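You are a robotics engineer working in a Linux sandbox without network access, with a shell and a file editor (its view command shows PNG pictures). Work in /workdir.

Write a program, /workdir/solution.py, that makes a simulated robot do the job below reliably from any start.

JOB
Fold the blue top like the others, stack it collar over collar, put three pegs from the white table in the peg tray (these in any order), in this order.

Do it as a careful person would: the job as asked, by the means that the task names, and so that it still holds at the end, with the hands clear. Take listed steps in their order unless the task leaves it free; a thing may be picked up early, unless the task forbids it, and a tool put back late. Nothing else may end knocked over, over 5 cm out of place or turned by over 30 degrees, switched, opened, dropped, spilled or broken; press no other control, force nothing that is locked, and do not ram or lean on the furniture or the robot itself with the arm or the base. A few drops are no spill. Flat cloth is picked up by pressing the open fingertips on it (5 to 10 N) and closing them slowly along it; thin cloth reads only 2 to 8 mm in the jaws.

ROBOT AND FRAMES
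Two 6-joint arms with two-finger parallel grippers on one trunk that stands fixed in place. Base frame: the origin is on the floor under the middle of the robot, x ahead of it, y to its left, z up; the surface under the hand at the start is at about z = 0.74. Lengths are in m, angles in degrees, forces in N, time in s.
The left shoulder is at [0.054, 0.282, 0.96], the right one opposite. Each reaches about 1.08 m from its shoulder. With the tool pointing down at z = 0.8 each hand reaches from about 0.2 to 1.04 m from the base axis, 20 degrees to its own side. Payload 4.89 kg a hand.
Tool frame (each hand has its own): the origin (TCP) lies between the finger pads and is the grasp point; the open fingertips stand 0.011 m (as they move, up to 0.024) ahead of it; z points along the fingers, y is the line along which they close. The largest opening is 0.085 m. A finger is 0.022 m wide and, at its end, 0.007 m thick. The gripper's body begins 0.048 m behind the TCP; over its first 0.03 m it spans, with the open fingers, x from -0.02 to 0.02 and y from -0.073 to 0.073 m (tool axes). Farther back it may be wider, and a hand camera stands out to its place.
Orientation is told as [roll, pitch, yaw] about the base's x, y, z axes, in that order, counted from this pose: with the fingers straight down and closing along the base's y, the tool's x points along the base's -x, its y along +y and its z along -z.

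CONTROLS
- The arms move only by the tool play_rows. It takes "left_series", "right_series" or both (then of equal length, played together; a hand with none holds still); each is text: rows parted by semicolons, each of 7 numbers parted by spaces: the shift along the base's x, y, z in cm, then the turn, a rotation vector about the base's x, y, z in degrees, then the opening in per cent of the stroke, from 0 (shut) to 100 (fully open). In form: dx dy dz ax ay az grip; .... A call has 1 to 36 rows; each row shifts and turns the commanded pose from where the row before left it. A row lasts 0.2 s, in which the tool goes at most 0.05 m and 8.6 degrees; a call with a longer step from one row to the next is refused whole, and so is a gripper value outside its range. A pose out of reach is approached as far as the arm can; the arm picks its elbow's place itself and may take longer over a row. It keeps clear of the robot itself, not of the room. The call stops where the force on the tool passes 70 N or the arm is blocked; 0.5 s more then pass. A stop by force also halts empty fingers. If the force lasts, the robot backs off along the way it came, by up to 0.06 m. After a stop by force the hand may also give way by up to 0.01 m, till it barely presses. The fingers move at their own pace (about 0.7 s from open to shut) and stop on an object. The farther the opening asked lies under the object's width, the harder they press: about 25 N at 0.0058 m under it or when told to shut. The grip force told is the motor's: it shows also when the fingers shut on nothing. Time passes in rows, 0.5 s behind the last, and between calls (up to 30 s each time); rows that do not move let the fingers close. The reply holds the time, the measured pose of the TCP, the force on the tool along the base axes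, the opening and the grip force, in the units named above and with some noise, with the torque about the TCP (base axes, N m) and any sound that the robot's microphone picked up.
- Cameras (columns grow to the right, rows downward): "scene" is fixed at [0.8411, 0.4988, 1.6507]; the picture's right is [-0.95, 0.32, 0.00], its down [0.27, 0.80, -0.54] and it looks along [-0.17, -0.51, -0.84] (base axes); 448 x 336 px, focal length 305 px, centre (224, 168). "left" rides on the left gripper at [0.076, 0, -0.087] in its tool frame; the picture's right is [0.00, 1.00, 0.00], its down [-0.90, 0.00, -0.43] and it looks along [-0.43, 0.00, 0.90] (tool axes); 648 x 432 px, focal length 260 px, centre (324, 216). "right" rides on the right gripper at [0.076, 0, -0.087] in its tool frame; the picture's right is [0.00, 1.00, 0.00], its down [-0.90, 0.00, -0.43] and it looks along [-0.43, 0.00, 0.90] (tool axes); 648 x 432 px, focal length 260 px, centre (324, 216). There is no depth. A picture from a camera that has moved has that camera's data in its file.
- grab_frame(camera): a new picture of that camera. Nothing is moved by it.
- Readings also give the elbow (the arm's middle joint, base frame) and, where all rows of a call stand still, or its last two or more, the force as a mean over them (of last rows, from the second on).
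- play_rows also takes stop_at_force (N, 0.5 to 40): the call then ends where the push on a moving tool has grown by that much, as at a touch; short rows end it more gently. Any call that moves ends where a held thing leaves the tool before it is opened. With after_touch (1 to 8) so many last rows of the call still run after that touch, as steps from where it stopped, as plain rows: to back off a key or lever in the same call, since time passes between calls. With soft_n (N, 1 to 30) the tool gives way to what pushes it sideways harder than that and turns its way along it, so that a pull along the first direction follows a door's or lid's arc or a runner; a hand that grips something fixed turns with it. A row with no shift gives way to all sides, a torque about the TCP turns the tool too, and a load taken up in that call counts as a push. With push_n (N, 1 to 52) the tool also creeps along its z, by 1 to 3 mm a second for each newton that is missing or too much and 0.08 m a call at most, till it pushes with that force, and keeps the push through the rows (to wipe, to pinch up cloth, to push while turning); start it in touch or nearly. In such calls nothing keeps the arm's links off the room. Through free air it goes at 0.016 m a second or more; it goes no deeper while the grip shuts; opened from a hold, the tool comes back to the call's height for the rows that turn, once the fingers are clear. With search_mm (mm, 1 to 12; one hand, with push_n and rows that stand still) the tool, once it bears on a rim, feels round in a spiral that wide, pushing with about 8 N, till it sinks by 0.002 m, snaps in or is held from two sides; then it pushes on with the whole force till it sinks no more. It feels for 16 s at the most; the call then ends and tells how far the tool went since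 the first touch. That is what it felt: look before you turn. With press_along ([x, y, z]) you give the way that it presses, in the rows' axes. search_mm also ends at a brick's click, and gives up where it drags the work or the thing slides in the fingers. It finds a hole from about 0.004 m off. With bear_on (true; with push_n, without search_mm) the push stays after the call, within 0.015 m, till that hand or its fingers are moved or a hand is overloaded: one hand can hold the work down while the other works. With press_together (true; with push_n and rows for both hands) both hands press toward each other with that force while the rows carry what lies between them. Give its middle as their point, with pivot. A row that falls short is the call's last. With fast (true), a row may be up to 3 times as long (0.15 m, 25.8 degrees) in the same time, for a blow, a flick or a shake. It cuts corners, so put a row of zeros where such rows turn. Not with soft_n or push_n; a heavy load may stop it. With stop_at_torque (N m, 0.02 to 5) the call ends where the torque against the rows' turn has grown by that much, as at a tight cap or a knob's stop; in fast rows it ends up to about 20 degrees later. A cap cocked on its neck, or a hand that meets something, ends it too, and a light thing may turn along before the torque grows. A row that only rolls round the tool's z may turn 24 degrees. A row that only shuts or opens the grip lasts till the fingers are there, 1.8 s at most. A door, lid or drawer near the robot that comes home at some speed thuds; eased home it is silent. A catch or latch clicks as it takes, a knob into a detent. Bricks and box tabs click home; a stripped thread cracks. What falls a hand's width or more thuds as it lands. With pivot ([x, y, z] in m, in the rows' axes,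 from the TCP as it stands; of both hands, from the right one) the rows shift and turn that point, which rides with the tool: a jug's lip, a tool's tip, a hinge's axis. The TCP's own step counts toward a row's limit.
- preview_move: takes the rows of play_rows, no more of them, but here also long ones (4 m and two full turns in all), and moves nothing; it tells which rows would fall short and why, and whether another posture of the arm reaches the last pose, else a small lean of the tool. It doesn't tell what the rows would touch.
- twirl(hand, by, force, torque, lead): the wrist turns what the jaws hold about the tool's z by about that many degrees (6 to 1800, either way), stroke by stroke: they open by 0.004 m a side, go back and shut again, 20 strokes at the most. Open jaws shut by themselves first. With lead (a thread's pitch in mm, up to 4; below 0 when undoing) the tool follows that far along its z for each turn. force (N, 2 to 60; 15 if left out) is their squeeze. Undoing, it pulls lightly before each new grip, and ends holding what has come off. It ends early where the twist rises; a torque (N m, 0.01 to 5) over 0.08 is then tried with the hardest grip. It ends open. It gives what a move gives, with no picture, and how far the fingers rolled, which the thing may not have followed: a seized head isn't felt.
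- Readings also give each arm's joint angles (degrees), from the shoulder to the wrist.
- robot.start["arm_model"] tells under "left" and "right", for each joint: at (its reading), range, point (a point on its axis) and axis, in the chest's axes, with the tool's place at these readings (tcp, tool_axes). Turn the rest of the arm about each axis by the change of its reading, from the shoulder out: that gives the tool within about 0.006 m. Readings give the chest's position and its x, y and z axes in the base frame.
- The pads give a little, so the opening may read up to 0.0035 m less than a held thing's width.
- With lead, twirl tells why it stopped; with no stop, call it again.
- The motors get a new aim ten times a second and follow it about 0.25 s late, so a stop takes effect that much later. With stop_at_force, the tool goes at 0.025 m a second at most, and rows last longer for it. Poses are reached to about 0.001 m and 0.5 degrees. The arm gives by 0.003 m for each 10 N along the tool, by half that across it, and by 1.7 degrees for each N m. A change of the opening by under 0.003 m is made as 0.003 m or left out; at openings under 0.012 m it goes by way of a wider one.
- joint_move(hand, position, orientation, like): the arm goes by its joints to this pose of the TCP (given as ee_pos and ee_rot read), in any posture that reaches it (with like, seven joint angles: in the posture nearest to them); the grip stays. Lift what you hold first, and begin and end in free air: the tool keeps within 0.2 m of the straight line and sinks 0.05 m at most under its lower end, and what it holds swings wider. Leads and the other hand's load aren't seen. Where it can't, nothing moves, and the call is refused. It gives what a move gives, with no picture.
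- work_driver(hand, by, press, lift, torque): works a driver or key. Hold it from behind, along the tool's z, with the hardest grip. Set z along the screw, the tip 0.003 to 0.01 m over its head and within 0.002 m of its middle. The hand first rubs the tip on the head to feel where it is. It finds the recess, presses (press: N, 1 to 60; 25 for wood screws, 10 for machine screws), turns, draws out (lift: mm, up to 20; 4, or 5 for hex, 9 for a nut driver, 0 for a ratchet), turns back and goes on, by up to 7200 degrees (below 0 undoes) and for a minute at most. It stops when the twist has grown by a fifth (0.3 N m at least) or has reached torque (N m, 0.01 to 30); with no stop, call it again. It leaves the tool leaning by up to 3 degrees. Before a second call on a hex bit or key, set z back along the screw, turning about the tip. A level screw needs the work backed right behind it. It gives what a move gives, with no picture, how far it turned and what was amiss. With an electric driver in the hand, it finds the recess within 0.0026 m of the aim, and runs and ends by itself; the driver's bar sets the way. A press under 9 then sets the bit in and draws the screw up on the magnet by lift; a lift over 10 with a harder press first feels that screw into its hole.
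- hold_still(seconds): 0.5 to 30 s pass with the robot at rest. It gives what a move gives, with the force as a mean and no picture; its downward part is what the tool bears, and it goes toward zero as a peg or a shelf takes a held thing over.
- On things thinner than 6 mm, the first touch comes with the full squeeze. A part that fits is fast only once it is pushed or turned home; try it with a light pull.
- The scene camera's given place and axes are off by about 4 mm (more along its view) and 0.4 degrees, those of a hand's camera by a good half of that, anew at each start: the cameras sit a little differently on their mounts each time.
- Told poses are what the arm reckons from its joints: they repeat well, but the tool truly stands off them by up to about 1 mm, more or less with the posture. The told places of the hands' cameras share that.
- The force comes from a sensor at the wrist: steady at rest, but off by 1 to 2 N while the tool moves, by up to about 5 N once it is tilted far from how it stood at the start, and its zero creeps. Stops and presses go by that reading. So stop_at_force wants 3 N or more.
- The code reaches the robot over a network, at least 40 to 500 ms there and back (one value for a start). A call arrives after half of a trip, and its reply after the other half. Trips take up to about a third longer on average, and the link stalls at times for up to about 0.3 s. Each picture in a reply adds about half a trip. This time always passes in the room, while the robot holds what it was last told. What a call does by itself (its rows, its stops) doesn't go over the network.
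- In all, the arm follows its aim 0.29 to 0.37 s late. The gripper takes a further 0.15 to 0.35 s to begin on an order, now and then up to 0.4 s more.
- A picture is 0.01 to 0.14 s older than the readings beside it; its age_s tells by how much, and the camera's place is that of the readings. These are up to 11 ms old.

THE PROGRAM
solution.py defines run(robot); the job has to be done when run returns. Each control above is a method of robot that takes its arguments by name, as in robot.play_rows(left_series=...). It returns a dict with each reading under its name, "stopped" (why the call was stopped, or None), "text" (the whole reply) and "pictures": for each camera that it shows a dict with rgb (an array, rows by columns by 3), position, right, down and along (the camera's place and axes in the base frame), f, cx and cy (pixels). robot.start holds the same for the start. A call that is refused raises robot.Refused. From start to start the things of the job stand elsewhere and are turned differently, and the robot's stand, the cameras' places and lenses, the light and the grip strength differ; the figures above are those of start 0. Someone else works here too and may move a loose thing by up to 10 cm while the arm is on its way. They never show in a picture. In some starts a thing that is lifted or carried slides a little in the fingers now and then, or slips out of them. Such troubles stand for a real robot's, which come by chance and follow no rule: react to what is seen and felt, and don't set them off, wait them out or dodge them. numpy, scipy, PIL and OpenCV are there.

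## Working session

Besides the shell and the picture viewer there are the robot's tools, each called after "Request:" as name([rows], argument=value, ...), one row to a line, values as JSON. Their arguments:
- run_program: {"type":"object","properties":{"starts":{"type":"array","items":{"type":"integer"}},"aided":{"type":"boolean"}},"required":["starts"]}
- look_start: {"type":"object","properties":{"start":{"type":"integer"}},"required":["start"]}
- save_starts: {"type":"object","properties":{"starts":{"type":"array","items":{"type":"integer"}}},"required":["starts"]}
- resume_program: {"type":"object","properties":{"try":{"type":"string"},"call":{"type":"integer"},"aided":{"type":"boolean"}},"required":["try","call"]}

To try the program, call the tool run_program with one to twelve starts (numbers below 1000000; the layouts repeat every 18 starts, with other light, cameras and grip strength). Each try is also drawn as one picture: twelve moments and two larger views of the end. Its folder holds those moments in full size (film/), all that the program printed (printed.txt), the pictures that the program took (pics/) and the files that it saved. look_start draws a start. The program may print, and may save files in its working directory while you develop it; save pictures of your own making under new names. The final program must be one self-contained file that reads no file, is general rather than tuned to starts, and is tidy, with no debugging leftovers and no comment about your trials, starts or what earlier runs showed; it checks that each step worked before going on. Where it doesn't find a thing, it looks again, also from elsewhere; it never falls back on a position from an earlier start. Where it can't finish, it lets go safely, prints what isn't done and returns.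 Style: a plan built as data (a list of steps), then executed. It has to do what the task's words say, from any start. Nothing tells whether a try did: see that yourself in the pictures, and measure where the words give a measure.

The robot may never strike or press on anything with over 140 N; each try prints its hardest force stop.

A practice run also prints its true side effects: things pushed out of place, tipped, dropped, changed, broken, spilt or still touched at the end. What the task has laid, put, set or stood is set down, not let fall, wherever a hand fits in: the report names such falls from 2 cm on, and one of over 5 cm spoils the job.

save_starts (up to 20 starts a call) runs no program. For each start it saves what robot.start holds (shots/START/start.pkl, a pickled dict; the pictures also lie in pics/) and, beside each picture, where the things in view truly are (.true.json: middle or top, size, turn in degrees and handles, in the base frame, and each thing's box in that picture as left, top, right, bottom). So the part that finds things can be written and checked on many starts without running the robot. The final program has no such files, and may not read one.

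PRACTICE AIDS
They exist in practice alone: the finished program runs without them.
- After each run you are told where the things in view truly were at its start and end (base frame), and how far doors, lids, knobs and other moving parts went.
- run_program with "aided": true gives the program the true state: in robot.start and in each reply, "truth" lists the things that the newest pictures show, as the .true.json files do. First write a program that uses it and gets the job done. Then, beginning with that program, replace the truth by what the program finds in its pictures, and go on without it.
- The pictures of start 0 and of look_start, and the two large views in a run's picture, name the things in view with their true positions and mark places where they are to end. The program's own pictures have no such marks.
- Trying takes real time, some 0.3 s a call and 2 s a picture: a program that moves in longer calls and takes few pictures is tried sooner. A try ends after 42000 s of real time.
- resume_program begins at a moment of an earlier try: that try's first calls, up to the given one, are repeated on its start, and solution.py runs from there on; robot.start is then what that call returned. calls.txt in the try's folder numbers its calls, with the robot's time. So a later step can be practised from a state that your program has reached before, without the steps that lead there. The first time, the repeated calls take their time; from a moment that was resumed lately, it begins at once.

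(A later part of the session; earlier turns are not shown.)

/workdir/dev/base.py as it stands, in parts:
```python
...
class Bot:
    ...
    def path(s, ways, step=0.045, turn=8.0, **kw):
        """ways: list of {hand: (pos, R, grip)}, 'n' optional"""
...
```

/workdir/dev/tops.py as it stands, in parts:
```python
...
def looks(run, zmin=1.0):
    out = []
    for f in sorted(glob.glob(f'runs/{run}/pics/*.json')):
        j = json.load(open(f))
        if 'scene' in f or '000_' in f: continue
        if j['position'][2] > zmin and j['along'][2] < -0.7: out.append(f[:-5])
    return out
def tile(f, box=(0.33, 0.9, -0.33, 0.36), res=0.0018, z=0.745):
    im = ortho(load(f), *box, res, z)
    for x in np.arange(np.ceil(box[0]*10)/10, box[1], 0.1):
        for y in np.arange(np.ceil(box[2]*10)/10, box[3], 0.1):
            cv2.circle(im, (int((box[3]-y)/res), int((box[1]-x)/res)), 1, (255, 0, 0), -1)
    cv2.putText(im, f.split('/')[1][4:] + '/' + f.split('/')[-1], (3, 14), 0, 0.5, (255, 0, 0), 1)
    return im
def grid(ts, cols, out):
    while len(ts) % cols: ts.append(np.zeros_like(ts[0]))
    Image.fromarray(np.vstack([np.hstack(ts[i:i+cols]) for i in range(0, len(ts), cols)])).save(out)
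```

```bash
cd /workdir; cat dev/e4.py; cat dev/tops.py dev/viz.py dev/sheet.py
```

```text
import time, traceback
FS = [352.2, 397.6, 310.4, 345.4, 311.3, 347.6, 392.6, 359.2, 286.5, 346.7, 329.0, 311.9]
#            route open  tilt sweep twist half     transfer tangent
VARIANTS = [('A', .032, 50, 1, 0, 'hem', 'a', 0), ('A', .032, 0, 0, -35, 'collar', 'c', 0), ('A', .026, 50, 0, -60, 'hem', 'c', 0),
            ('A', .040, 25, 1, 0, 'collar', 'a', 0), ('A', .026, 0, 1, -35, 'hem', 'a', 1), ('A', .032, 25, 0, -60, 'hem', 'c', 1),
            ('A', .040, 50, 0, 0, 'collar', 't', 0), ('A', .032, 50, 1, -35, 'hem', 'c', 0), ('A', .026, 25, 1, -60, 'hem', 'a', 0),
            ('B', .032, 0, 0, 0, '', 'a', 0), ('B', .040, 0, 0, -35, '', 'c', 0), ('B', .032, 0, 0, -35, '', 't', 0)]
def run(robot):
    k = int(np.argmin([abs(f - robot.start['pictures']['scene']['f']) for f in FS]))
    ROUTE, OPEN, TILT, SWEEP, TWIST, HALFWAY, TR, TANGENT = VARIANTS[k]
    A = Arms(robot); out = open('log.txt', 'w'); t0 = time.time()
    def say(*a): print(*a, file=out, flush=True)
    say('variant', k, VARIANTS[k])
    def go(tag, ways, **kw):
        st = A.move(ways, **kw); r = A.reading
        say('%-9s t=%.1f wall=%.0f' % (tag, r['t'], time.time()-t0), *['| %s %s F%s w%.4f' % (h[0], A.aim[h][:6].round(3).tolist(), r[h+'_force'], A.width(h)) for h in ways], st and st[:90])
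        return st
    def things(name): return [t for t in A.reading.get('truth', []) if t['name'] == name]
    def see(tag, cams, z=TABLE+0.005):
        c = Cloth([A.picture(h) for h in cams], z); t = things('blue pyjama top')
        say(tag, 'area %.3f moon %d' % (c.area, len(c.moon)), t and (t[0]['own_corners'], t[0]['neck'], t[0]['lies_open'], t[0]['top_z'])); return c
    yc = 0.07
    def look(tag, pre={}):
        go(tag, {h: pre.get(h, [To(z=0.9)]) + [To([0.62, yc + SIDE[h]*0.19], 1.13, -90*SIDE[h], (0, 0), 0.085)] for h in HANDS})
        return see(tag, HANDS)
    def pinch(spots, w=OPEN, edge=True, sweep=SWEEP):
        """hand -> (point, inward, yaw, lean)"""
        for attempt in range(3):
            down, shut = {}, {}
            for h, (e, d, yaw, lean) in spots.items():
                t = math.radians(np.linalg.norm(lean)); d = unit(d)
                c = e + d*((w/2 - 0.008 + attempt*0.006) if edge else 0) + (unit(lean)*0.008 if t > 0.1 else 0)
                z = TABLE + 0.011*math.sin(t) - attempt*0.0007; zo = z - (TIP - fingertip_lead(w))*math.cos(t) - 0.0003
                down[h] = [To(c, zo+0.05, yaw, lean, w), To(z=zo+0.008), To(z=zo, rows=2)]
                shut[h] = [To(c + d*w/2*(sweep and edge), z+0.0002, jaws=0, rows=5), To(z=z+0.0017, rows=3), To(z=z+0.014, rows=2)]
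            go('press', down); go('pinched', shut)
            spots = {h: s for h, s in spots.items() if A.width(h) < 0.0008}
            if not spots: return
        raise RuntimeError('pinch failed')
    def comb(h, xy, z, d, gap=0.018): return [To(xy + d*0.002, z, jaws=gap, rows=2), To(xy + d*0.004, rows=2), To(xy + d*0.04, z+0.004, rows=3), To(z=z+0.07)]
    def inward(c, p):
        return unit(c.points[np.linalg.norm(c.points - p, axis=1) < 0.035].mean(0) - p)
    def start_yaw(now, later, yaw_later): return yaw_later - wrap(angle(later) - angle(now))
    try:
        # basket and pegs
        b = things('wash basket')[0]; f = Frame(b['centre'][:2], b['yaw']); rim = f.at(0, -0.131); heap = np.array(things('blue pyjama top')[0]['centre'][:2]) + [0, 0.12]
        pegs = [t['centre'][:2] for t in things('peg')]; tray = Frame([0.45, -0.461], 56)
        go('rim', {'left': [To(rim, 0.85, f.turn, jaws=0.04), To(z=0.772), To(z=0.7721, jaws=0, rows=4)]})
        go('basket', {'left': [To(rim + [0, 0.12], 0.773, step=0.025), To(jaws=0.03, z=0.7731, rows=3), To(z=0.9), To(heap, 0.95)]})
        for i, q in enumerate(pegs):
            go('over', {'right': [To(z=0.9), To(np.array(q) - [0.02, 0], 0.9, 0, (0, 0), 0.085)]}); A.picture('right')
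            cand = [t for t in things('peg') if np.linalg.norm(np.array(t['centre'][:2]) - tray.origin) > 0.07]
            t = min(cand, key=lambda t: np.linalg.norm(np.array(t['centre'][:2]) - q))
            go('peg', {'right': [To(t['centre'][:2], 0.8, jaw_yaw(direction(t['yaw']), 0), jaws=0.045), To(z=0.7445), To(z=0.745, jaws=0.008, rows=4)]}); w = A.width('right')
            spot = tray.at([0.026, -0.026, 0][i], 0)
            go('tray', {'right': [To(z=0.83), To(spot, 0.83, jaw_yaw(tray.u, 0)), To(z=0.775)]})
            go('set', {'right': [To(z=0.751 if i < 2 else 0.757)]}, stop_at_force=4)
            go('drop', {'right': [To(jaws=w + 0.006, z=A.z('right') + 0.0001, rows=3), To(z=0.85)]})
        A.picture('right')
        go('near', {'left': [To(heap, 0.86, 0, jaws=0.06)], 'right': [To([0.62, yc-0.36], 1.02, 90, jaws=0.085)]})
        go('lay1', {'left': [To(z=0.766), To(z=0.767, jaws=0, rows=3), To(z=0.769, rows=4), To(heap - [0, 0.05], 1.076), To([0.62, yc-0.08], 1.056), To([0.62, yc-0.06], 0.996), To([0.62, yc+0.18], 0.836)],
                    'right': [To()]*6 + [To([0.62, yc-0.08], 1.05)]})
        c = see('lay1', ['right']); rim = c.rim[(c.rim - A.xy('left')) @ -Y > 0.05]; B = rim[np.argmax(np.linalg.norm(rim - A.xy('left'), axis=1))]
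        B = c.extreme(B - A.xy('left'), B); d = unit(inward(c, B) + unit(A.xy('left') - B)); say('B', B, d)
        pinch({'right': (B, d, start_yaw(d, Y, 0), (0, 0))}, 0.036)
        for again in range(2):
            go('lay2', {'left': [To(jaws=0.06, rows=3), To([0.55, yc+0.42], 1.02, -90), To(jaws=0.085), To(), To(), To([0.62, yc+0.15])],
                        'right': [To(z=A.z('right')+0.04), To([0.62, yc+0.03], 0.98), To([0.62, yc+0.15], 1.31, TWIST - 40*again, direction(55)*50), To(rows=2), To([0.62, yc+0.14], 1.25), To([0.62, yc-0.2], 0.976, lean=(0, 0))]})
            c = see('lay2', ['left']); end = c.extreme(Y); S = c.extreme([-1, 0.5], end, 0.17)
            back = c.rim[(c.rim[:, 1] < S[1]) & (c.rim[:, 1] > S[1] - 0.17) & (c.rim[:, 0] < end[0] + 0.05)]
            hull = cv2.convexHull(c.rim.astype('f4')); notch = max([cv2.pointPolygonTest(hull, tuple(map(float, p)), True) for p in back] + [0])
            say('S', S, 'end', end, 'notch', notch)
            if notch > 0.014: break
        d = inward(c, S); pinch({'left': (S, d, start_yaw(d, -Y, 0), (0, 0))}, 0.036)
        def both(x, z, half, yaw=None, lean=None): return {h: To([x, yc + SIDE[h]*half], z, yaw, lean) for h in HANDS}
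        def seq(*ws): return {h: [w[h] for w in ws] for h in HANDS}
        go('lay3', seq(both(0.75, 1.116, 0.22), both(0.82, 1.076, 0.23, 0), both(0.48, 0.806, 0.228, None, (0, 0)), both(0.41, 0.756, 0.228)))
        go('diag', {'left': comb('left', A.xy('left'), 0.756, -X) + [To([0.62, yc+0.06], 1.13, -90, jaws=0.085)]})
        c = see('diag', ['left']); f, share = c.fit(half(1, FLANK), range(180, 270, 8)); T = c.extreme(f.v, f.at(*CUFF_TOP), 0.06); say('flank', f.origin, f.turn, share, T)
        pinch({'left': (T, -f.v, start_yaw(-f.v, X, -90), (0, 0))}, 0.036)
        sep = min(np.linalg.norm(A.xy('left') - A.xy('right')), 0.35); say('sep', np.linalg.norm(A.xy('left') - A.xy('right')))
        def side(x, z, s=1, **kw): return {'left': To([x, yc - 0.22 + sep*0.96], z, -90, **kw), 'right': To([x + s*sep*0.275, yc - 0.22], z, -60, **kw)}
        mid = {'left': To([0.74, yc + 0.05], 1.0), 'right': To([0.62, yc - 0.22], 1.0)}
        if ROUTE == 'A':
            go('lay4', seq(mid, side(0.85, 1.26), side(0.85, 1.245, rows=2), side(0.46, 0.82, lean=(0, 0)), side(0.385, 0.757)))
            c = look('flat', {h: comb(h, A.xy(h), 0.757, -X) for h in HANDS})
        else:
            go('lay4', seq(mid, side(0.44, 1.26, -1), side(0.44, 1.245, -1, rows=2), side(0.84, 0.82, -1, lean=(0, 0)), side(0.91, 0.757, -1)))
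            c = look('flat', {h: comb(h, A.xy(h), 0.757, X) for h in HANDS})
        f, share = c.fit(WHOLE, range(240, 300, 6)); say('whole', f.origin, f.turn, share)
        if share < 0.6: return
        M = 0.106
        def lines(c, f, s):
            """fold line on side s, parallel to the folded edge opposite"""
            q = f.local(c.rim); q = q[(q[:, 0] > 0.07) & (q[:, 0] < 0.43) & (q[:, 1]*s < 0)]; p = np.polyfit(q[:, 0], q[:, 1], 1); say('edge', p)
            return lambda a: np.polyval(p, a) + s*0.211
        def fold_over(c, f, s, line):
            n = -s*f.v; corner = c.extreme(f.u + s*f.v, f.at(HEM[0], s*HEM[1]), 0.06)
            e = {'left': c.extreme(s*f.v, f.at(CUFF_TOP[0], s*CUFF_TOP[1]), 0.08), 'right': c.extreme(s*f.v, corner - f.u*0.026, 0.02)}
            a = f.local(corner)[0] - 0.02; e['right'] = f.at(a, f.local(e['right'])[1]); say('edges', e)
            spots = {h: (e[h], n, jaw_yaw(n, -90*SIDE[h]), (0, 0)) for h in HANDS}
            if TANGENT and s > 0:
                pinch({'left': (e['left'] + n*0.026, f.u, jaw_yaw(f.u, 0), -n*25)}, 0.036, edge=False); del spots['left']
            pinch(spots); ways = {}
            for h in HANDS:
                a, b = f.local(e[h]); p = f.at(a, line(a)); r = abs(b - line(a)) - (OPEN - 0.008); q = p + n*(r - 0.008); now = A.xy(h); zz = 0.762 if h == 'right' else 0.766
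                ways[h] = [To(now + (q - now)*t, zz + r*z, lean=-n*TILT*l, step=0.035) for t, z, l in ((0.15, 0.35, 0.2), (0.5, 0.62, 0.6), (0.85, 0.35, 0.9), (1, 0, 1))] + comb(h, q, zz, n, 0.016)
                say('fold', h, r, now, q)
            return look('fold', ways)
        def fold_under(c, f, s, line):
            n = s*f.v; hem = f.local(c.extreme(f.u, f.at(HEM[0], line(HEM[0])), 0.03))[0] - 0.016
            e = {'left': f.at(0.047, line(0.047)), 'right': f.at(hem, line(hem))}
            pinch({h: (e[h], n, jaw_yaw(n, -90*SIDE[h]), (0, 0)) for h in HANDS}, edge=False); ways = {}
            for h in HANDS:
                q = e[h] - n*(OPEN/2 - 0.004)
                ways[h] = [To(e[h] - n*0.05, 0.86), To(e[h] - n*0.135, 0.915), To(rows=2), To(e[h] - n*0.075, 0.85), To(q - n*0.012, 0.785), To(q, 0.76, rows=2)] + comb(h, q, 0.76, n, 0.022)
            return look('fold', ways)
        fold = fold_over if ROUTE == 'A' else fold_under; s = -1 if ROUTE == 'A' else 1
        c = fold(c, f, s, lambda a: s*M)
        f, share = c.fit(half(-s, np.vstack([[(0.478, 0.06)], HALF[1:]])), range(240, 300, 6)); say('other', f.origin, f.turn, share)
        c = fold(c, f, -s, lines(c, f, -s))
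        f, (L, Wd) = c.box(-Y); L = np.ptp(f.local(c.rim)[:, 0]); say('strip', f.origin, f.turn, L, Wd)
        C = Frame([0.72, -0.38], -21); PZ = 0.781
        def lay_on_pile(hands, offs, d, depth, yaws, m, C=C, PZ=PZ):
            """the held edge ends on the pile's side towards d"""
            at = lambda a, z, **kw: {h: To(C.origin + d*a + offs[h], z, **kw) for h in hands}
            lift = [{h: To(A.xy(h) + pull*0.05, 0.86) for h in hands}, {h: To(A.xy(h) + pull*0.1, 1.03) for h in hands}]
            over = {h: To(C.origin - d*(depth/2 + 0.005) + offs[h], PZ + depth + 0.02, yaws[h]) for h in hands}
            go('hang', {h: [w[h] for w in lift + [over]] for h in hands})
            if len(hands) == 1:
                go('peek', {'left': [To([0.62, -0.02], 1.0, -90, (0, -50))]}); A.picture('left'); go('back', {'left': [To([0.6, 0.25], 1.05, -90, (0, 0))]})
            A.picture('scene')
            path = [at(-depth/2 + 0.005, PZ + depth - m - 0.005), at(-0.02, PZ + depth*0.62), at(depth/2 - m - 0.02, PZ + 0.06), at(depth/2 - m, PZ + 0.025)]
            go('onpile', {h: [w[h] for w in path] + comb(h, C.origin + d*(depth/2 - m) + offs[h], PZ + 0.025, d, 0.035) + [To(z=1.0)] for h in hands})
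        if ROUTE == 'B':
            e = {'right': f.at(0, Wd/2 - 0.02), 'left': f.at(0, -Wd/2 + 0.02)}; turn = wrap(180 - f.turn)
            pinch({'right': (e['right'], f.u, jaw_yaw(f.u, 0), (0, 0)), 'left': (e['left'], f.u, jaw_yaw(f.u, 0), f.v*25)}, 0.04, edge=False); pull = np.zeros(2)
            lay_on_pile(HANDS, {h: A.xy(h) - f.origin for h in HANDS}, f.u, 0.244, {h: A.yaw(h) for h in HANDS}, 0.018, Frame(f.origin - f.u*0.06, 0), TABLE)
            c = look('half', {h: [To()] for h in HANDS}); n = -f.u; s = -1
        else:
            s = 1 if HALFWAY == 'hem' else -1; n = -s*f.u; w = 0.036 if s > 0 else 0.045; m = w - 0.008 + (0 if s > 0 else 0.02); off = min(0.076, Wd/2 - 0.025)
            e = {h: f.at(s*(L/2 - (0 if s > 0 else 0.02)), SIDE[h]*off) for h in HANDS}
            pinch({h: (e[h], n, jaw_yaw(n, 0), f.v*25*(h == 'right')) for h in HANDS}, w)
            drag = 0.12 if k == 7 else 0; ways = {}
            for h in HANDS:
                now = A.xy(h); q = f.at(-s*(L/2 - m - 0.004 - drag), SIDE[h]*off); first = [To(now + n*0.01, 0.83), To(now - n*(drag - 0.016), 0.83)] if drag else []; now = now - n*drag
                ways[h] = first + [To(now + (q - now)*t, z) for t, z in ((0.12, 0.845), (0.35, 0.905), (0.6, 0.91), (0.87, 0.84), (1, 0.778))] + comb(h, q, 0.778, n, 0.022)
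            c = look('half', ways)
        f, size = c.box(n); say('bundle', f.origin, f.turn, size)   # f.u: fold -> open end
        turn = wrap(C.turn - f.turn); flip = s > 0; w = 0.05; m = w - 0.014
        if TR == 'a': pull, d, depth = f.u, -C.u, size[0]; turn = wrap(turn + 180*flip)
        elif TR == 't': pull, d, depth = -f.u, C.u, size[0]
        else: pull, d, depth = f.v*np.sign(f.v @ (X + 0.5*Y)), -C.v, size[1]
        depth = min(depth, 0.27); e = f.origin - pull*depth/2 + (pull*0.012 if TR == 't' else 0); yaw = jaw_yaw(pull, 15 - turn/2)
        go('aside', {'left': [To([0.55, 0.42], 1.1)]})
        pinch({'right': (e, pull, yaw, (0, 0))}, 0.06 if TR == 't' else w)
        lay_on_pile(['right'], {'right': np.zeros(2)}, d, depth, {'right': yaw + turn}, m + (0.02 if TR == 't' else 0))
        go('end', {'left': [To([0.55, 0.2], 1.1)], 'right': [To(C.origin - C.u*0.03, 1.08, C.turn, (0, 0), 0.085)]})
        c = see('end', ['right'], 0.795); f, size = c.box(C.u); say('final', C.local(f.origin), f.turn - C.turn, size, c.area/size.prod(), [(t['centre'], t['yaw']) for t in things('folded pyjama top')])
        print('done', k)
    except Exception:
        say(traceback.format_exc()); print('failed', k); A.picture('scene')
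import sys, glob
sys.path.insert(0, 'dev')
from viz import *
def looks(run, zmin=1.0):
    out = []
    for f in sorted(glob.glob(f'runs/{run}/pics/*.json')):
        j = json.load(open(f))
        if 'scene' in f or '000_' in f: continue
        if j['position'][2] > zmin and j['along'][2] < -0.7: out.append(f[:-5])
    return out
def tile(f, box=(0.33, 0.9, -0.33, 0.36), res=0.0018, z=0.745):
    im = ortho(load(f), *box, res, z)
    for x in np.arange(np.ceil(box[0]*10)/10, box[1], 0.1):
        for y in np.arange(np.ceil(box[2]*10)/10, box[3], 0.1):
            cv2.circle(im, (int((box[3]-y)/res), int((box[1]-x)/res)), 1, (255, 0, 0), -1)
    cv2.putText(im, f.split('/')[1][4:] + '/' + f.split('/')[-1], (3, 14), 0, 0.5, (255, 0, 0), 1)
    return im
def grid(ts, cols, out):
    while len(ts) % cols: ts.append(np.zeros_like(ts[0]))
    Image.fromarray(np.vstack([np.hstack(ts[i:i+cols]) for i in range(0, len(ts), cols)])).save(out)
import numpy as np, cv2, json, pickle
from PIL import Image
def load(path):
    p=json.load(open(path+'.json'))
    p={k:(np.array(v) if isinstance(v,list) else v) for k,v in p.items()}
    p['rgb']=np.array(Image.open(path+'.png').convert('RGB')); return p
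def project(p,P):
    d=np.asarray(P,float)-p['position']; z=d@p['along']
    return p['cx']+p['f']*(d@p['right'])/z, p['cy']+p['f']*(d@p['down'])/z, z
def ortho(p,x0,x1,y0,y1,res,z=0.74):
    xs=np.arange(x1,x0,-res); ys=np.arange(y1,y0,-res)
    X,Y=np.meshgrid(xs,ys,indexing='ij')
    u,v,d=project(p,np.stack([X,Y,np.full_like(X,z)],-1))
    u[d<0.01]=-99
    im=cv2.remap(p['rgb'],(u-.5).astype('f4'),(v-.5).astype('f4'),cv2.INTER_LINEAR)
    return im
import sys, glob, os
from PIL import Image, ImageDraw
def sheet(files, out, cols=4, w=486):
    h = w*2//3
    rows = (len(files)+cols-1)//cols
    W = Image.new('RGB', (cols*w, rows*h))
    for i, f in enumerate(files):
        im = Image.open(f).convert('RGB'); s = min(w/im.width, h/im.height)
        im = im.resize((int(im.width*s), int(im.height*s)), Image.LANCZOS)
        ImageDraw.Draw(im).text((3, 3), '/'.join(f.split('/')[-3::2]), fill=(255, 0, 0))
        W.paste(im, ((i % cols)*w, (i//cols)*h))
    W.save(out)
if __name__ == '__main__':
    sheet(sys.argv[4:], sys.argv[1], int(sys.argv[2]), int(sys.argv[3]))
```

```bash
cd /workdir; cat runs/009_start19/log.txt | cut -c1-260; ls runs/009_start19/pics runs/009_start19/film; cat > /tmp/v9.py <<'E'
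import sys; sys.path.insert(0,'dev')
from tops import *
ts=[]
for s in [1,19,37,55,73,91,109,127,145,163,181,199]:
    l=looks(f'009_start{s}')
    a,b=l[-2],l[-1]
    box=(0.30,0.95,-0.25,0.40)
    A,B=tile(a,box,0.0016),tile(b,box,0.0016)
    if 'right' in a: A,B=B,A
    w=A.shape[1]//2
    T=np.hstack([A[:,:w],B[:,w:]])
    ts.append(T)
grid(ts,4,'/tmp/flat9.png')
E
python3 /tmp/v9.py
```

```text
variant 1 ('A', 0.032, 0, 0, -35, 'collar', 'c', 0)
rim       t=3.8 wall=91 | l [0.557, 0.289, 0.772, 4.0, 0.0, 0.0] F[0.8, -0.1, 0.1] w0.0052 None
basket    t=8.1 wall=231 | l [0.548, 0.54, 0.95, 4.0, 0.0, 0.0] F[0.2, 0.3, 0.3] w0.0303 None
over      t=11.4 wall=242 | r [0.712, -0.132, 0.9, 0.0, 0.0, 0.0] F[0.1, 0.0, -0.1] w0.0851 None
peg       t=16.4 wall=259 | r [0.732, -0.132, 0.745, -12.0, 0.0, 0.0] F[0.1, -0.3, 0.2] w0.0192 None
tray      t=17.8 wall=264 | r [0.701, -0.168, 0.83, -14.6, 0.122, 0.072] F[0.2, 0.2, 0.3] w0.0078 stopped in row 4 (right hand): the held thing left the tool; the commanded pose is now the
set       t=21.8 wall=275 | r [0.701, -0.168, 0.751, -14.6, 0.0, 0.0] F[-0.1, -0.1, 0.3] w0.0078 None
drop      t=24.3 wall=282 | r [0.701, -0.168, 0.85, -14.6, 0.0, 0.0] F[0.2, -0.3, -0.1] w0.0255 None
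over      t=26.7 wall=289 | r [0.498, -0.043, 0.9, 0.0, 0.0, 0.0] F[0.1, -0.3, 0.1] w0.0851 None
peg       t=30.7 wall=301 | r [0.518, -0.043, 0.745, 4.0, 0.0, 0.0] F[0.1, 0.3, -0.2] w0.0189 None
tray      t=34.3 wall=315 | r [0.435, -0.483, 0.775, -34.0, 0.0, 0.0] F[0.2, 0.0, 0.3] w0.0189 None
set       t=36.0 wall=321 | r [0.435, -0.483, 0.751, -34.0, 0.0, 0.0] F[0.4, 0.1, -0.2] w0.0189 None
drop      t=38.0 wall=329 | r [0.435, -0.483, 0.85, -34.0, 0.0, 0.0] F[0.2, 0.6, -0.4] w0.0248 None
over      t=40.5 wall=338 | r [0.439, -0.184, 0.9, 0.0, 0.0, 0.0] F[0.1, 0.1, -0.2] w0.0851 None
peg       t=45.6 wall=357 | r [0.459, -0.184, 0.745, -66.0, 0.0, 0.0] F[0.3, 0.3, 0.4] w0.0192 None
tray      t=48.4 wall=368 | r [0.45, -0.461, 0.775, -34.0, 0.0, 0.0] F[0.2, 0.2, 0.2] w0.0192 None
set       t=49.8 wall=374 | r [0.45, -0.461, 0.757, -34.0, 0.0, 0.0] F[0.4, 0.0, -0.1] w0.0192 None
drop      t=51.8 wall=382 | r [0.45, -0.461, 0.85, -34.0, 0.0, 0.0] F[0.1, 0.3, -0.4] w0.0248 None
near      t=55.7 wall=396 | l [0.548, 0.54, 0.86, 0.0, 0.0, 0.0] F[0.1, -0.1, 0.8] w0.0603 | r [0.62, -0.29, 1.02, 90.0, 0.0, 0.0] F[0.6, -0.1, -0.6] w0.0847 None
lay1      t=67.7 wall=1306 | l [0.62, 0.25, 0.836, 0.0, 0.0, 0.0] F[-0.6, -0.2, 0.3] w0.0081 | r [0.62, -0.01, 1.05, 90.0, 0.0, 0.0] F[0.5, 0.2, -0.1] w0.0847 None
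lay1 area 0.054 moon 0 ([[0.577, 0.089, 0.742], [0.666, 0.04, 0.742], [0.679, 0.157, 0.761], [0.545, 0.12, 0.741]], [0.592, 0.227, 0.759], 0.22, 0.873)
B [0.702 0.028] [-0.37510855  0.92698089]
press     t=71.3 wall=1533 | r [0.698, 0.037, 0.738, 22.031, 0.0, 0.0] F[-1.0, -1.0, 7.7] w0.0366 None
pinched   t=76.8 wall=1872 | r [0.698, 0.037, 0.754, 22.031, 0.0, 0.0] F[0.3, 0.7, -0.4] w0.0030 None
lay2      t=85.8 wall=2239 | l [0.62, 0.22, 1.02, -90.0, 0.0, 0.0] F[-0.8, 0.1, 0.2] w0.0833 | r [0.62, -0.13, 0.976, -35.0, 0.0, 0.0] F[0.3, -0.2, -0.5] w0.0022 None
lay2 area 0.097 moon 0 ([[0.578, -0.086, 0.742], [0.611, -0.128, 0.94], [0.651, 0.009, 0.741], [0.603, 0.293, 0.745]], [0.626, 0.171, 0.743], 0.34, 0.994)
S [0.572 0.246] end [0.6  0.29] notch 0.026385041825993244
press     t=91.3 wall=2437 | l [0.581, 0.242, 0.738, 63.908, 0.0, 0.0] F[-1.0, -0.4, 6.4] w0.0363 None
pinched   t=99.5 wall=2818 | l [0.581, 0.242, 0.754, 63.908, 0.0, 0.0] F[-0.8, -0.3, 0.1] w0.0041 None
lay3      t=106.1 wall=3080 | l [0.41, 0.298, 0.756, 0.0, 0.0, 0.0] F[0.0, -0.5, 0.4] w0.0041 | r [0.41, -0.158, 0.756, 0.0, 0.0, 0.0] F[1.3, 0.6, 0.0] w0.0022 None
diag      t=110.8 wall=3240 | l [0.62, 0.13, 1.13, -90.0, 0.0, 0.0] F[-0.7, 0.1, 0.2] w0.0851 None
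diag area 0.129 moon 289 ([[0.52, 0.015, 0.742], [0.429, -0.143, 0.741], [0.757, -0.004, 0.749], [0.387, 0.344, 0.754]], [0.632, 0.254, 0.742], 0.73, 0.774)
flank [0.64151006 0.25745763] 226.7376732120976 0.9583333333333334 [ 0.756 -0.018]
press     t=116.1 wall=3407 | l [0.749, -0.011, 0.738, 46.738, 0.0, 0.0] F[-1.3, 0.0, 7.0] w0.0374 None
pinched   t=120.0 wall=3552 | l [0.749, -0.011, 0.754, 46.738, 0.0, 0.0] F[-0.8, -0.1, -0.4] w0.0022 None
sep 0.36918239963201055
lay4      t=130.0 wall=3881 | l [0.385, 0.186, 0.757, -90.0, 0.0, 0.0] F[-0.1, -0.3, 0.5] w0.0022 | r [0.481, -0.15, 0.757, -60.0, 0.0, 0.0] F[0.6, 0.2, -0.1] w0.0022 None
flat      t=136.3 wall=3940 | l [0.62, 0.26, 1.13, -90.0, 0.0, 0.0] F[-0.1, -0.4, 0.1] w0.0847 | r [0.62, -0.12, 1.13, 90.0, 0.0, 0.0] F[0.2, -0.6, -0.6] w0.0847 None
flat area 0.131 moon 0 ([[0.708, -0.134, 0.757], [0.501, -0.145, 0.745], [0.374, 0.19, 0.76], [0.857, 0.025, 0.744]], [0.652, 0.22, 0.743], 0.72, 0.783)
whole [0.66387759 0.22182337] 250.63376301812977 0.4976635514018692
runs/009_start19/film:
00_0s.png
01_16s.png
02_22s.png
03_36s.png
04_46s.png
05_67s.png
06_77s.png
07_91s.png
08_99s.png
09_116s.png
10_128s.png
11_137s.png

runs/009_start19/pics:
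000_left.json
000_left.png
000_right.json
000_right.png
000_scene.json
000_scene.png
005_right.json
005_right.png
013_right.json
013_right.png
021_right.json
021_right.png
028_right.json
028_right.png
033_right.json
033_right.png
040_left.json
040_left.png
048_left.json
048_left.png
057_left.json
057_left.png
058_right.json
058_right.png
```

View /tmp/flat9.png

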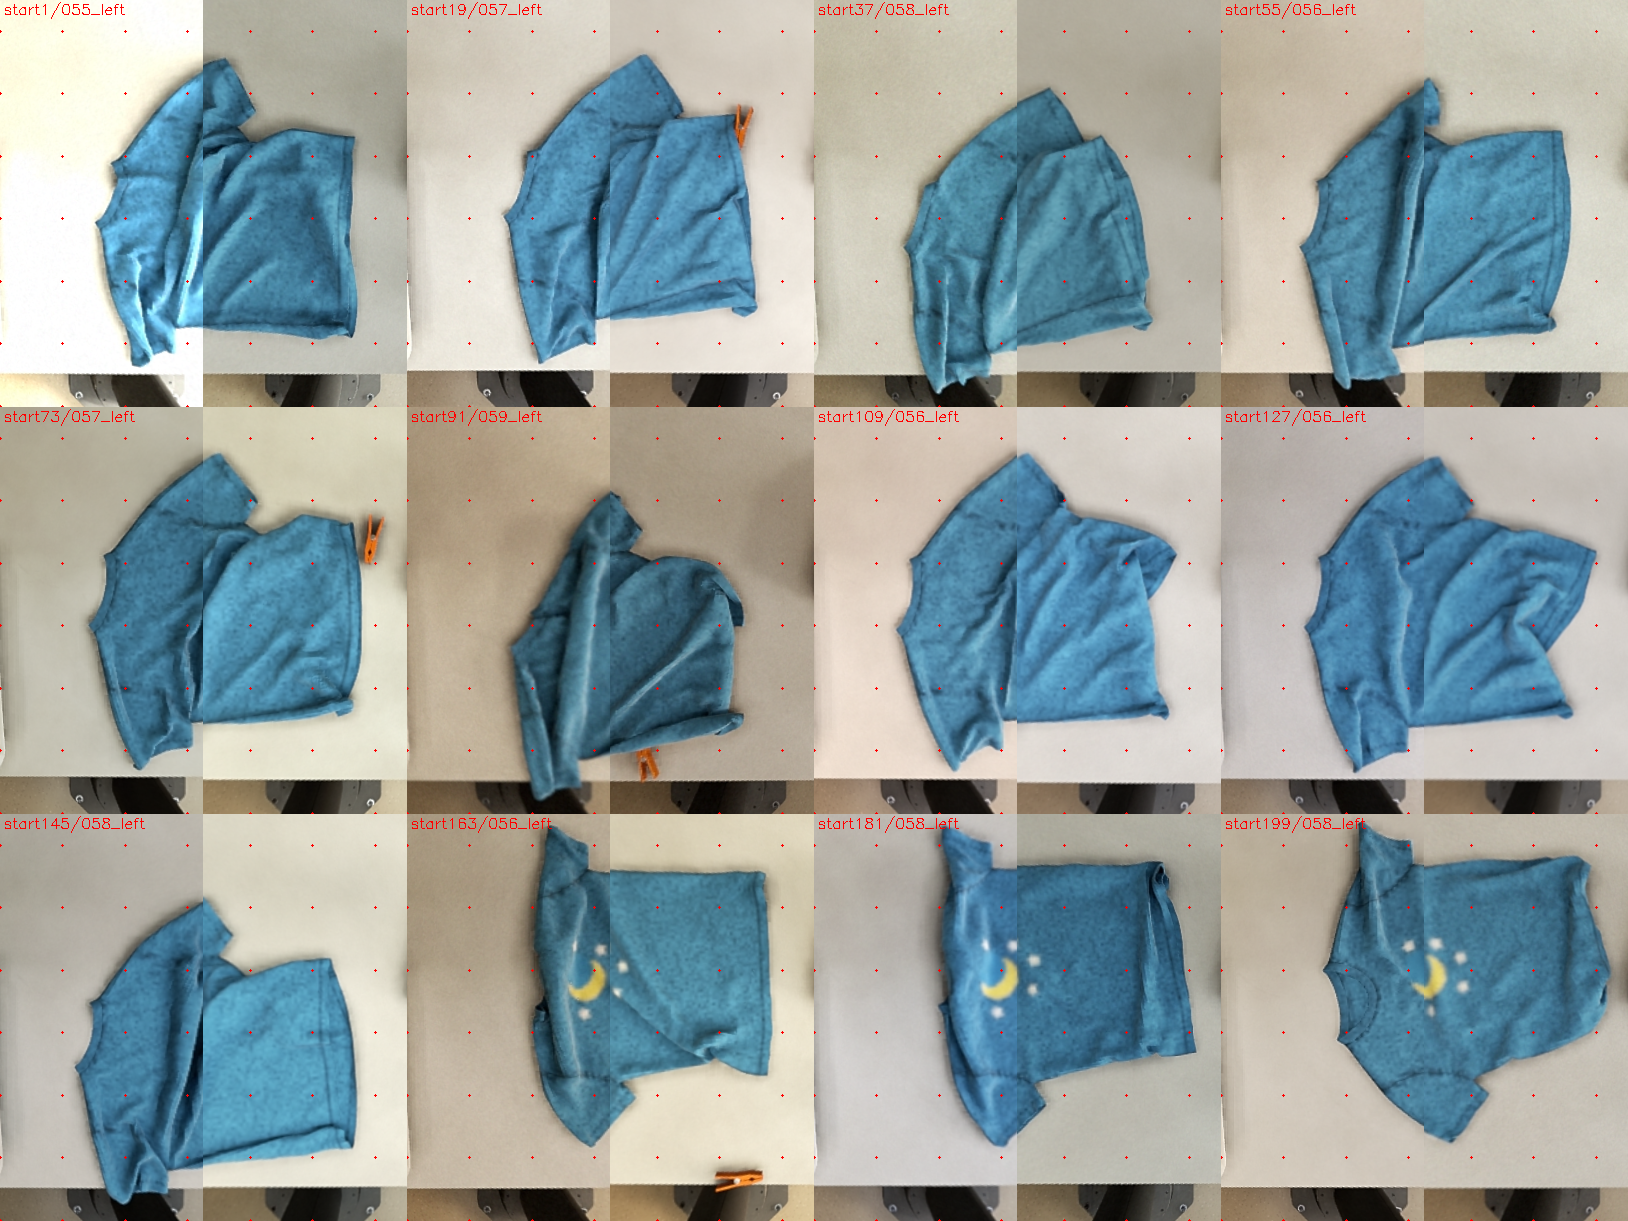

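```bash
cd /workdir; which gcc g++ cc clang tcc; python3 -c "import numba" ; ls runs/007_start19/pics runs/008_start37/pics | grep png | tr '\n' ' '; ls runs/006_start19/pics | grep png | tr '\n' ' '; cat > /tmp/v6.py <<'E'
import sys; sys.path.insert(0,'dev')
from tops import *
ts=[]
for s in [1,19,37,55,73,91,109,127,145,163,181,199]:
    l=looks(f'006_start{s}')
    print(s,[x.split('/')[-1] for x in l])
E
python3 /tmp/v6.py
```

```text
000_left.png 000_right.png 000_scene.png 015_right.png 019_right.png 022_left.png 026_left.png 030_left.png 031_right.png 035_left.png 036_right.png 040_left.png 041_right.png 045_left.png 046_right.png 052_left.png 053_right.png 057_left.png 058_right.png 062_left.png 063_right.png 064_scene.png 1 ['014_right', '021_left', '029_left', '030_right', '039_left', '040_right']
19 ['015_right', '022_left', '030_left', '031_right', '040_left', '041_right', '052_left', '053_right']
37 ['015_right', '022_left', '030_left', '031_right', '040_left', '041_right', '052_left', '053_right']
55 ['014_right', '021_left', '029_left', '030_right', '039_left', '040_right', '051_left', '052_right']
73 ['015_right', '022_left', '030_left', '031_right', '040_left', '041_right']
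91 ['014_right', '021_left', '029_left', '030_right', '039_left', '040_right', '051_left', '052_right']
109 ['014_right', '021_left', '029_left', '030_right', '039_left', '040_right']
127 ['014_right', '021_left', '029_left', '030_right', '039_left', '040_right', '051_left', '052_right']
145 ['015_right', '022_left', '030_left', '031_right', '040_left', '042_right', '052_left', '053_right']
163 ['014_right', '021_left', '029_left', '030_right', '041_left', '042_right']
181 ['014_right', '021_left', '029_left', '030_right', '040_left', '041_right', '052_left', '053_right', '067_left', '068_right', '080_left', '081_right', '089_right']
199 ['014_right', '021_left', '029_left', '030_right', '039_left', '040_right', '051_left', '052_right']which: no gcc in (/usr/local/sbin:/usr/local/bin:/usr/sbin:/usr/bin:/sbin:/bin)
which: no g++ in (/usr/local/sbin:/usr/local/bin:/usr/sbin:/usr/bin:/sbin:/bin)
which: no cc in (/usr/local/sbin:/usr/local/bin:/usr/sbin:/usr/bin:/sbin:/bin)
which: no clang in (/usr/local/sbin:/usr/local/bin:/usr/sbin:/usr/bin:/sbin:/bin)
which: no tcc in (/usr/local/sbin:/usr/local/bin:/usr/sbin:/usr/bin:/sbin:/bin)
Traceback (most recent call last):
  File "<string>", line 1, in <module>
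    import numba
ModuleNotFoundError: No module named 'numba'
ls: cannot access 'runs/007_start19/pics': No such file or directory
ls: cannot access 'runs/008_start37/pics': No such file or directory
```

```bash
cd /workdir; cat > /tmp/v6.py <<'E'
import sys; sys.path.insert(0,'dev')
from tops import *
ts=[]
l=looks('006_start181')
box=(0.30,0.95,-0.25,0.40)
for a,b in zip(l[2:-1:2],l[3::2]):
    A,B=tile(a,box,0.0016),tile(b,box,0.0016)
    w=A.shape[1]//2
    ts.append(np.hstack([A[:,:w],B[:,w:]]))
ts.append(tile(l[-1],(0.40,1.05,-0.7,-0.05),0.0016,0.795))
for s in (19,55):
    l=looks(f'006_start{s}'); a,b=l[-2:]
    A,B=tile(a,box,0.0016),tile(b,box,0.0016)
    ts.append(np.hstack([A[:,:w],B[:,w:]]))
ts=[t[:406,:406] for t in ts]
grid(ts,4,'/tmp/f6.png')
E
python3 /tmp/v6.py; python3 dev/sheet.py /tmp/s.png 3 540 start0/pics/000_scene.png runs/009_start19/pics/000_scene.png runs/009_start19/film/10_128s.png runs/009_start73/film/10*.png runs/009_start109/film/10*.png runs/009_start163/film/10*.png
```

```text
(no output)
```

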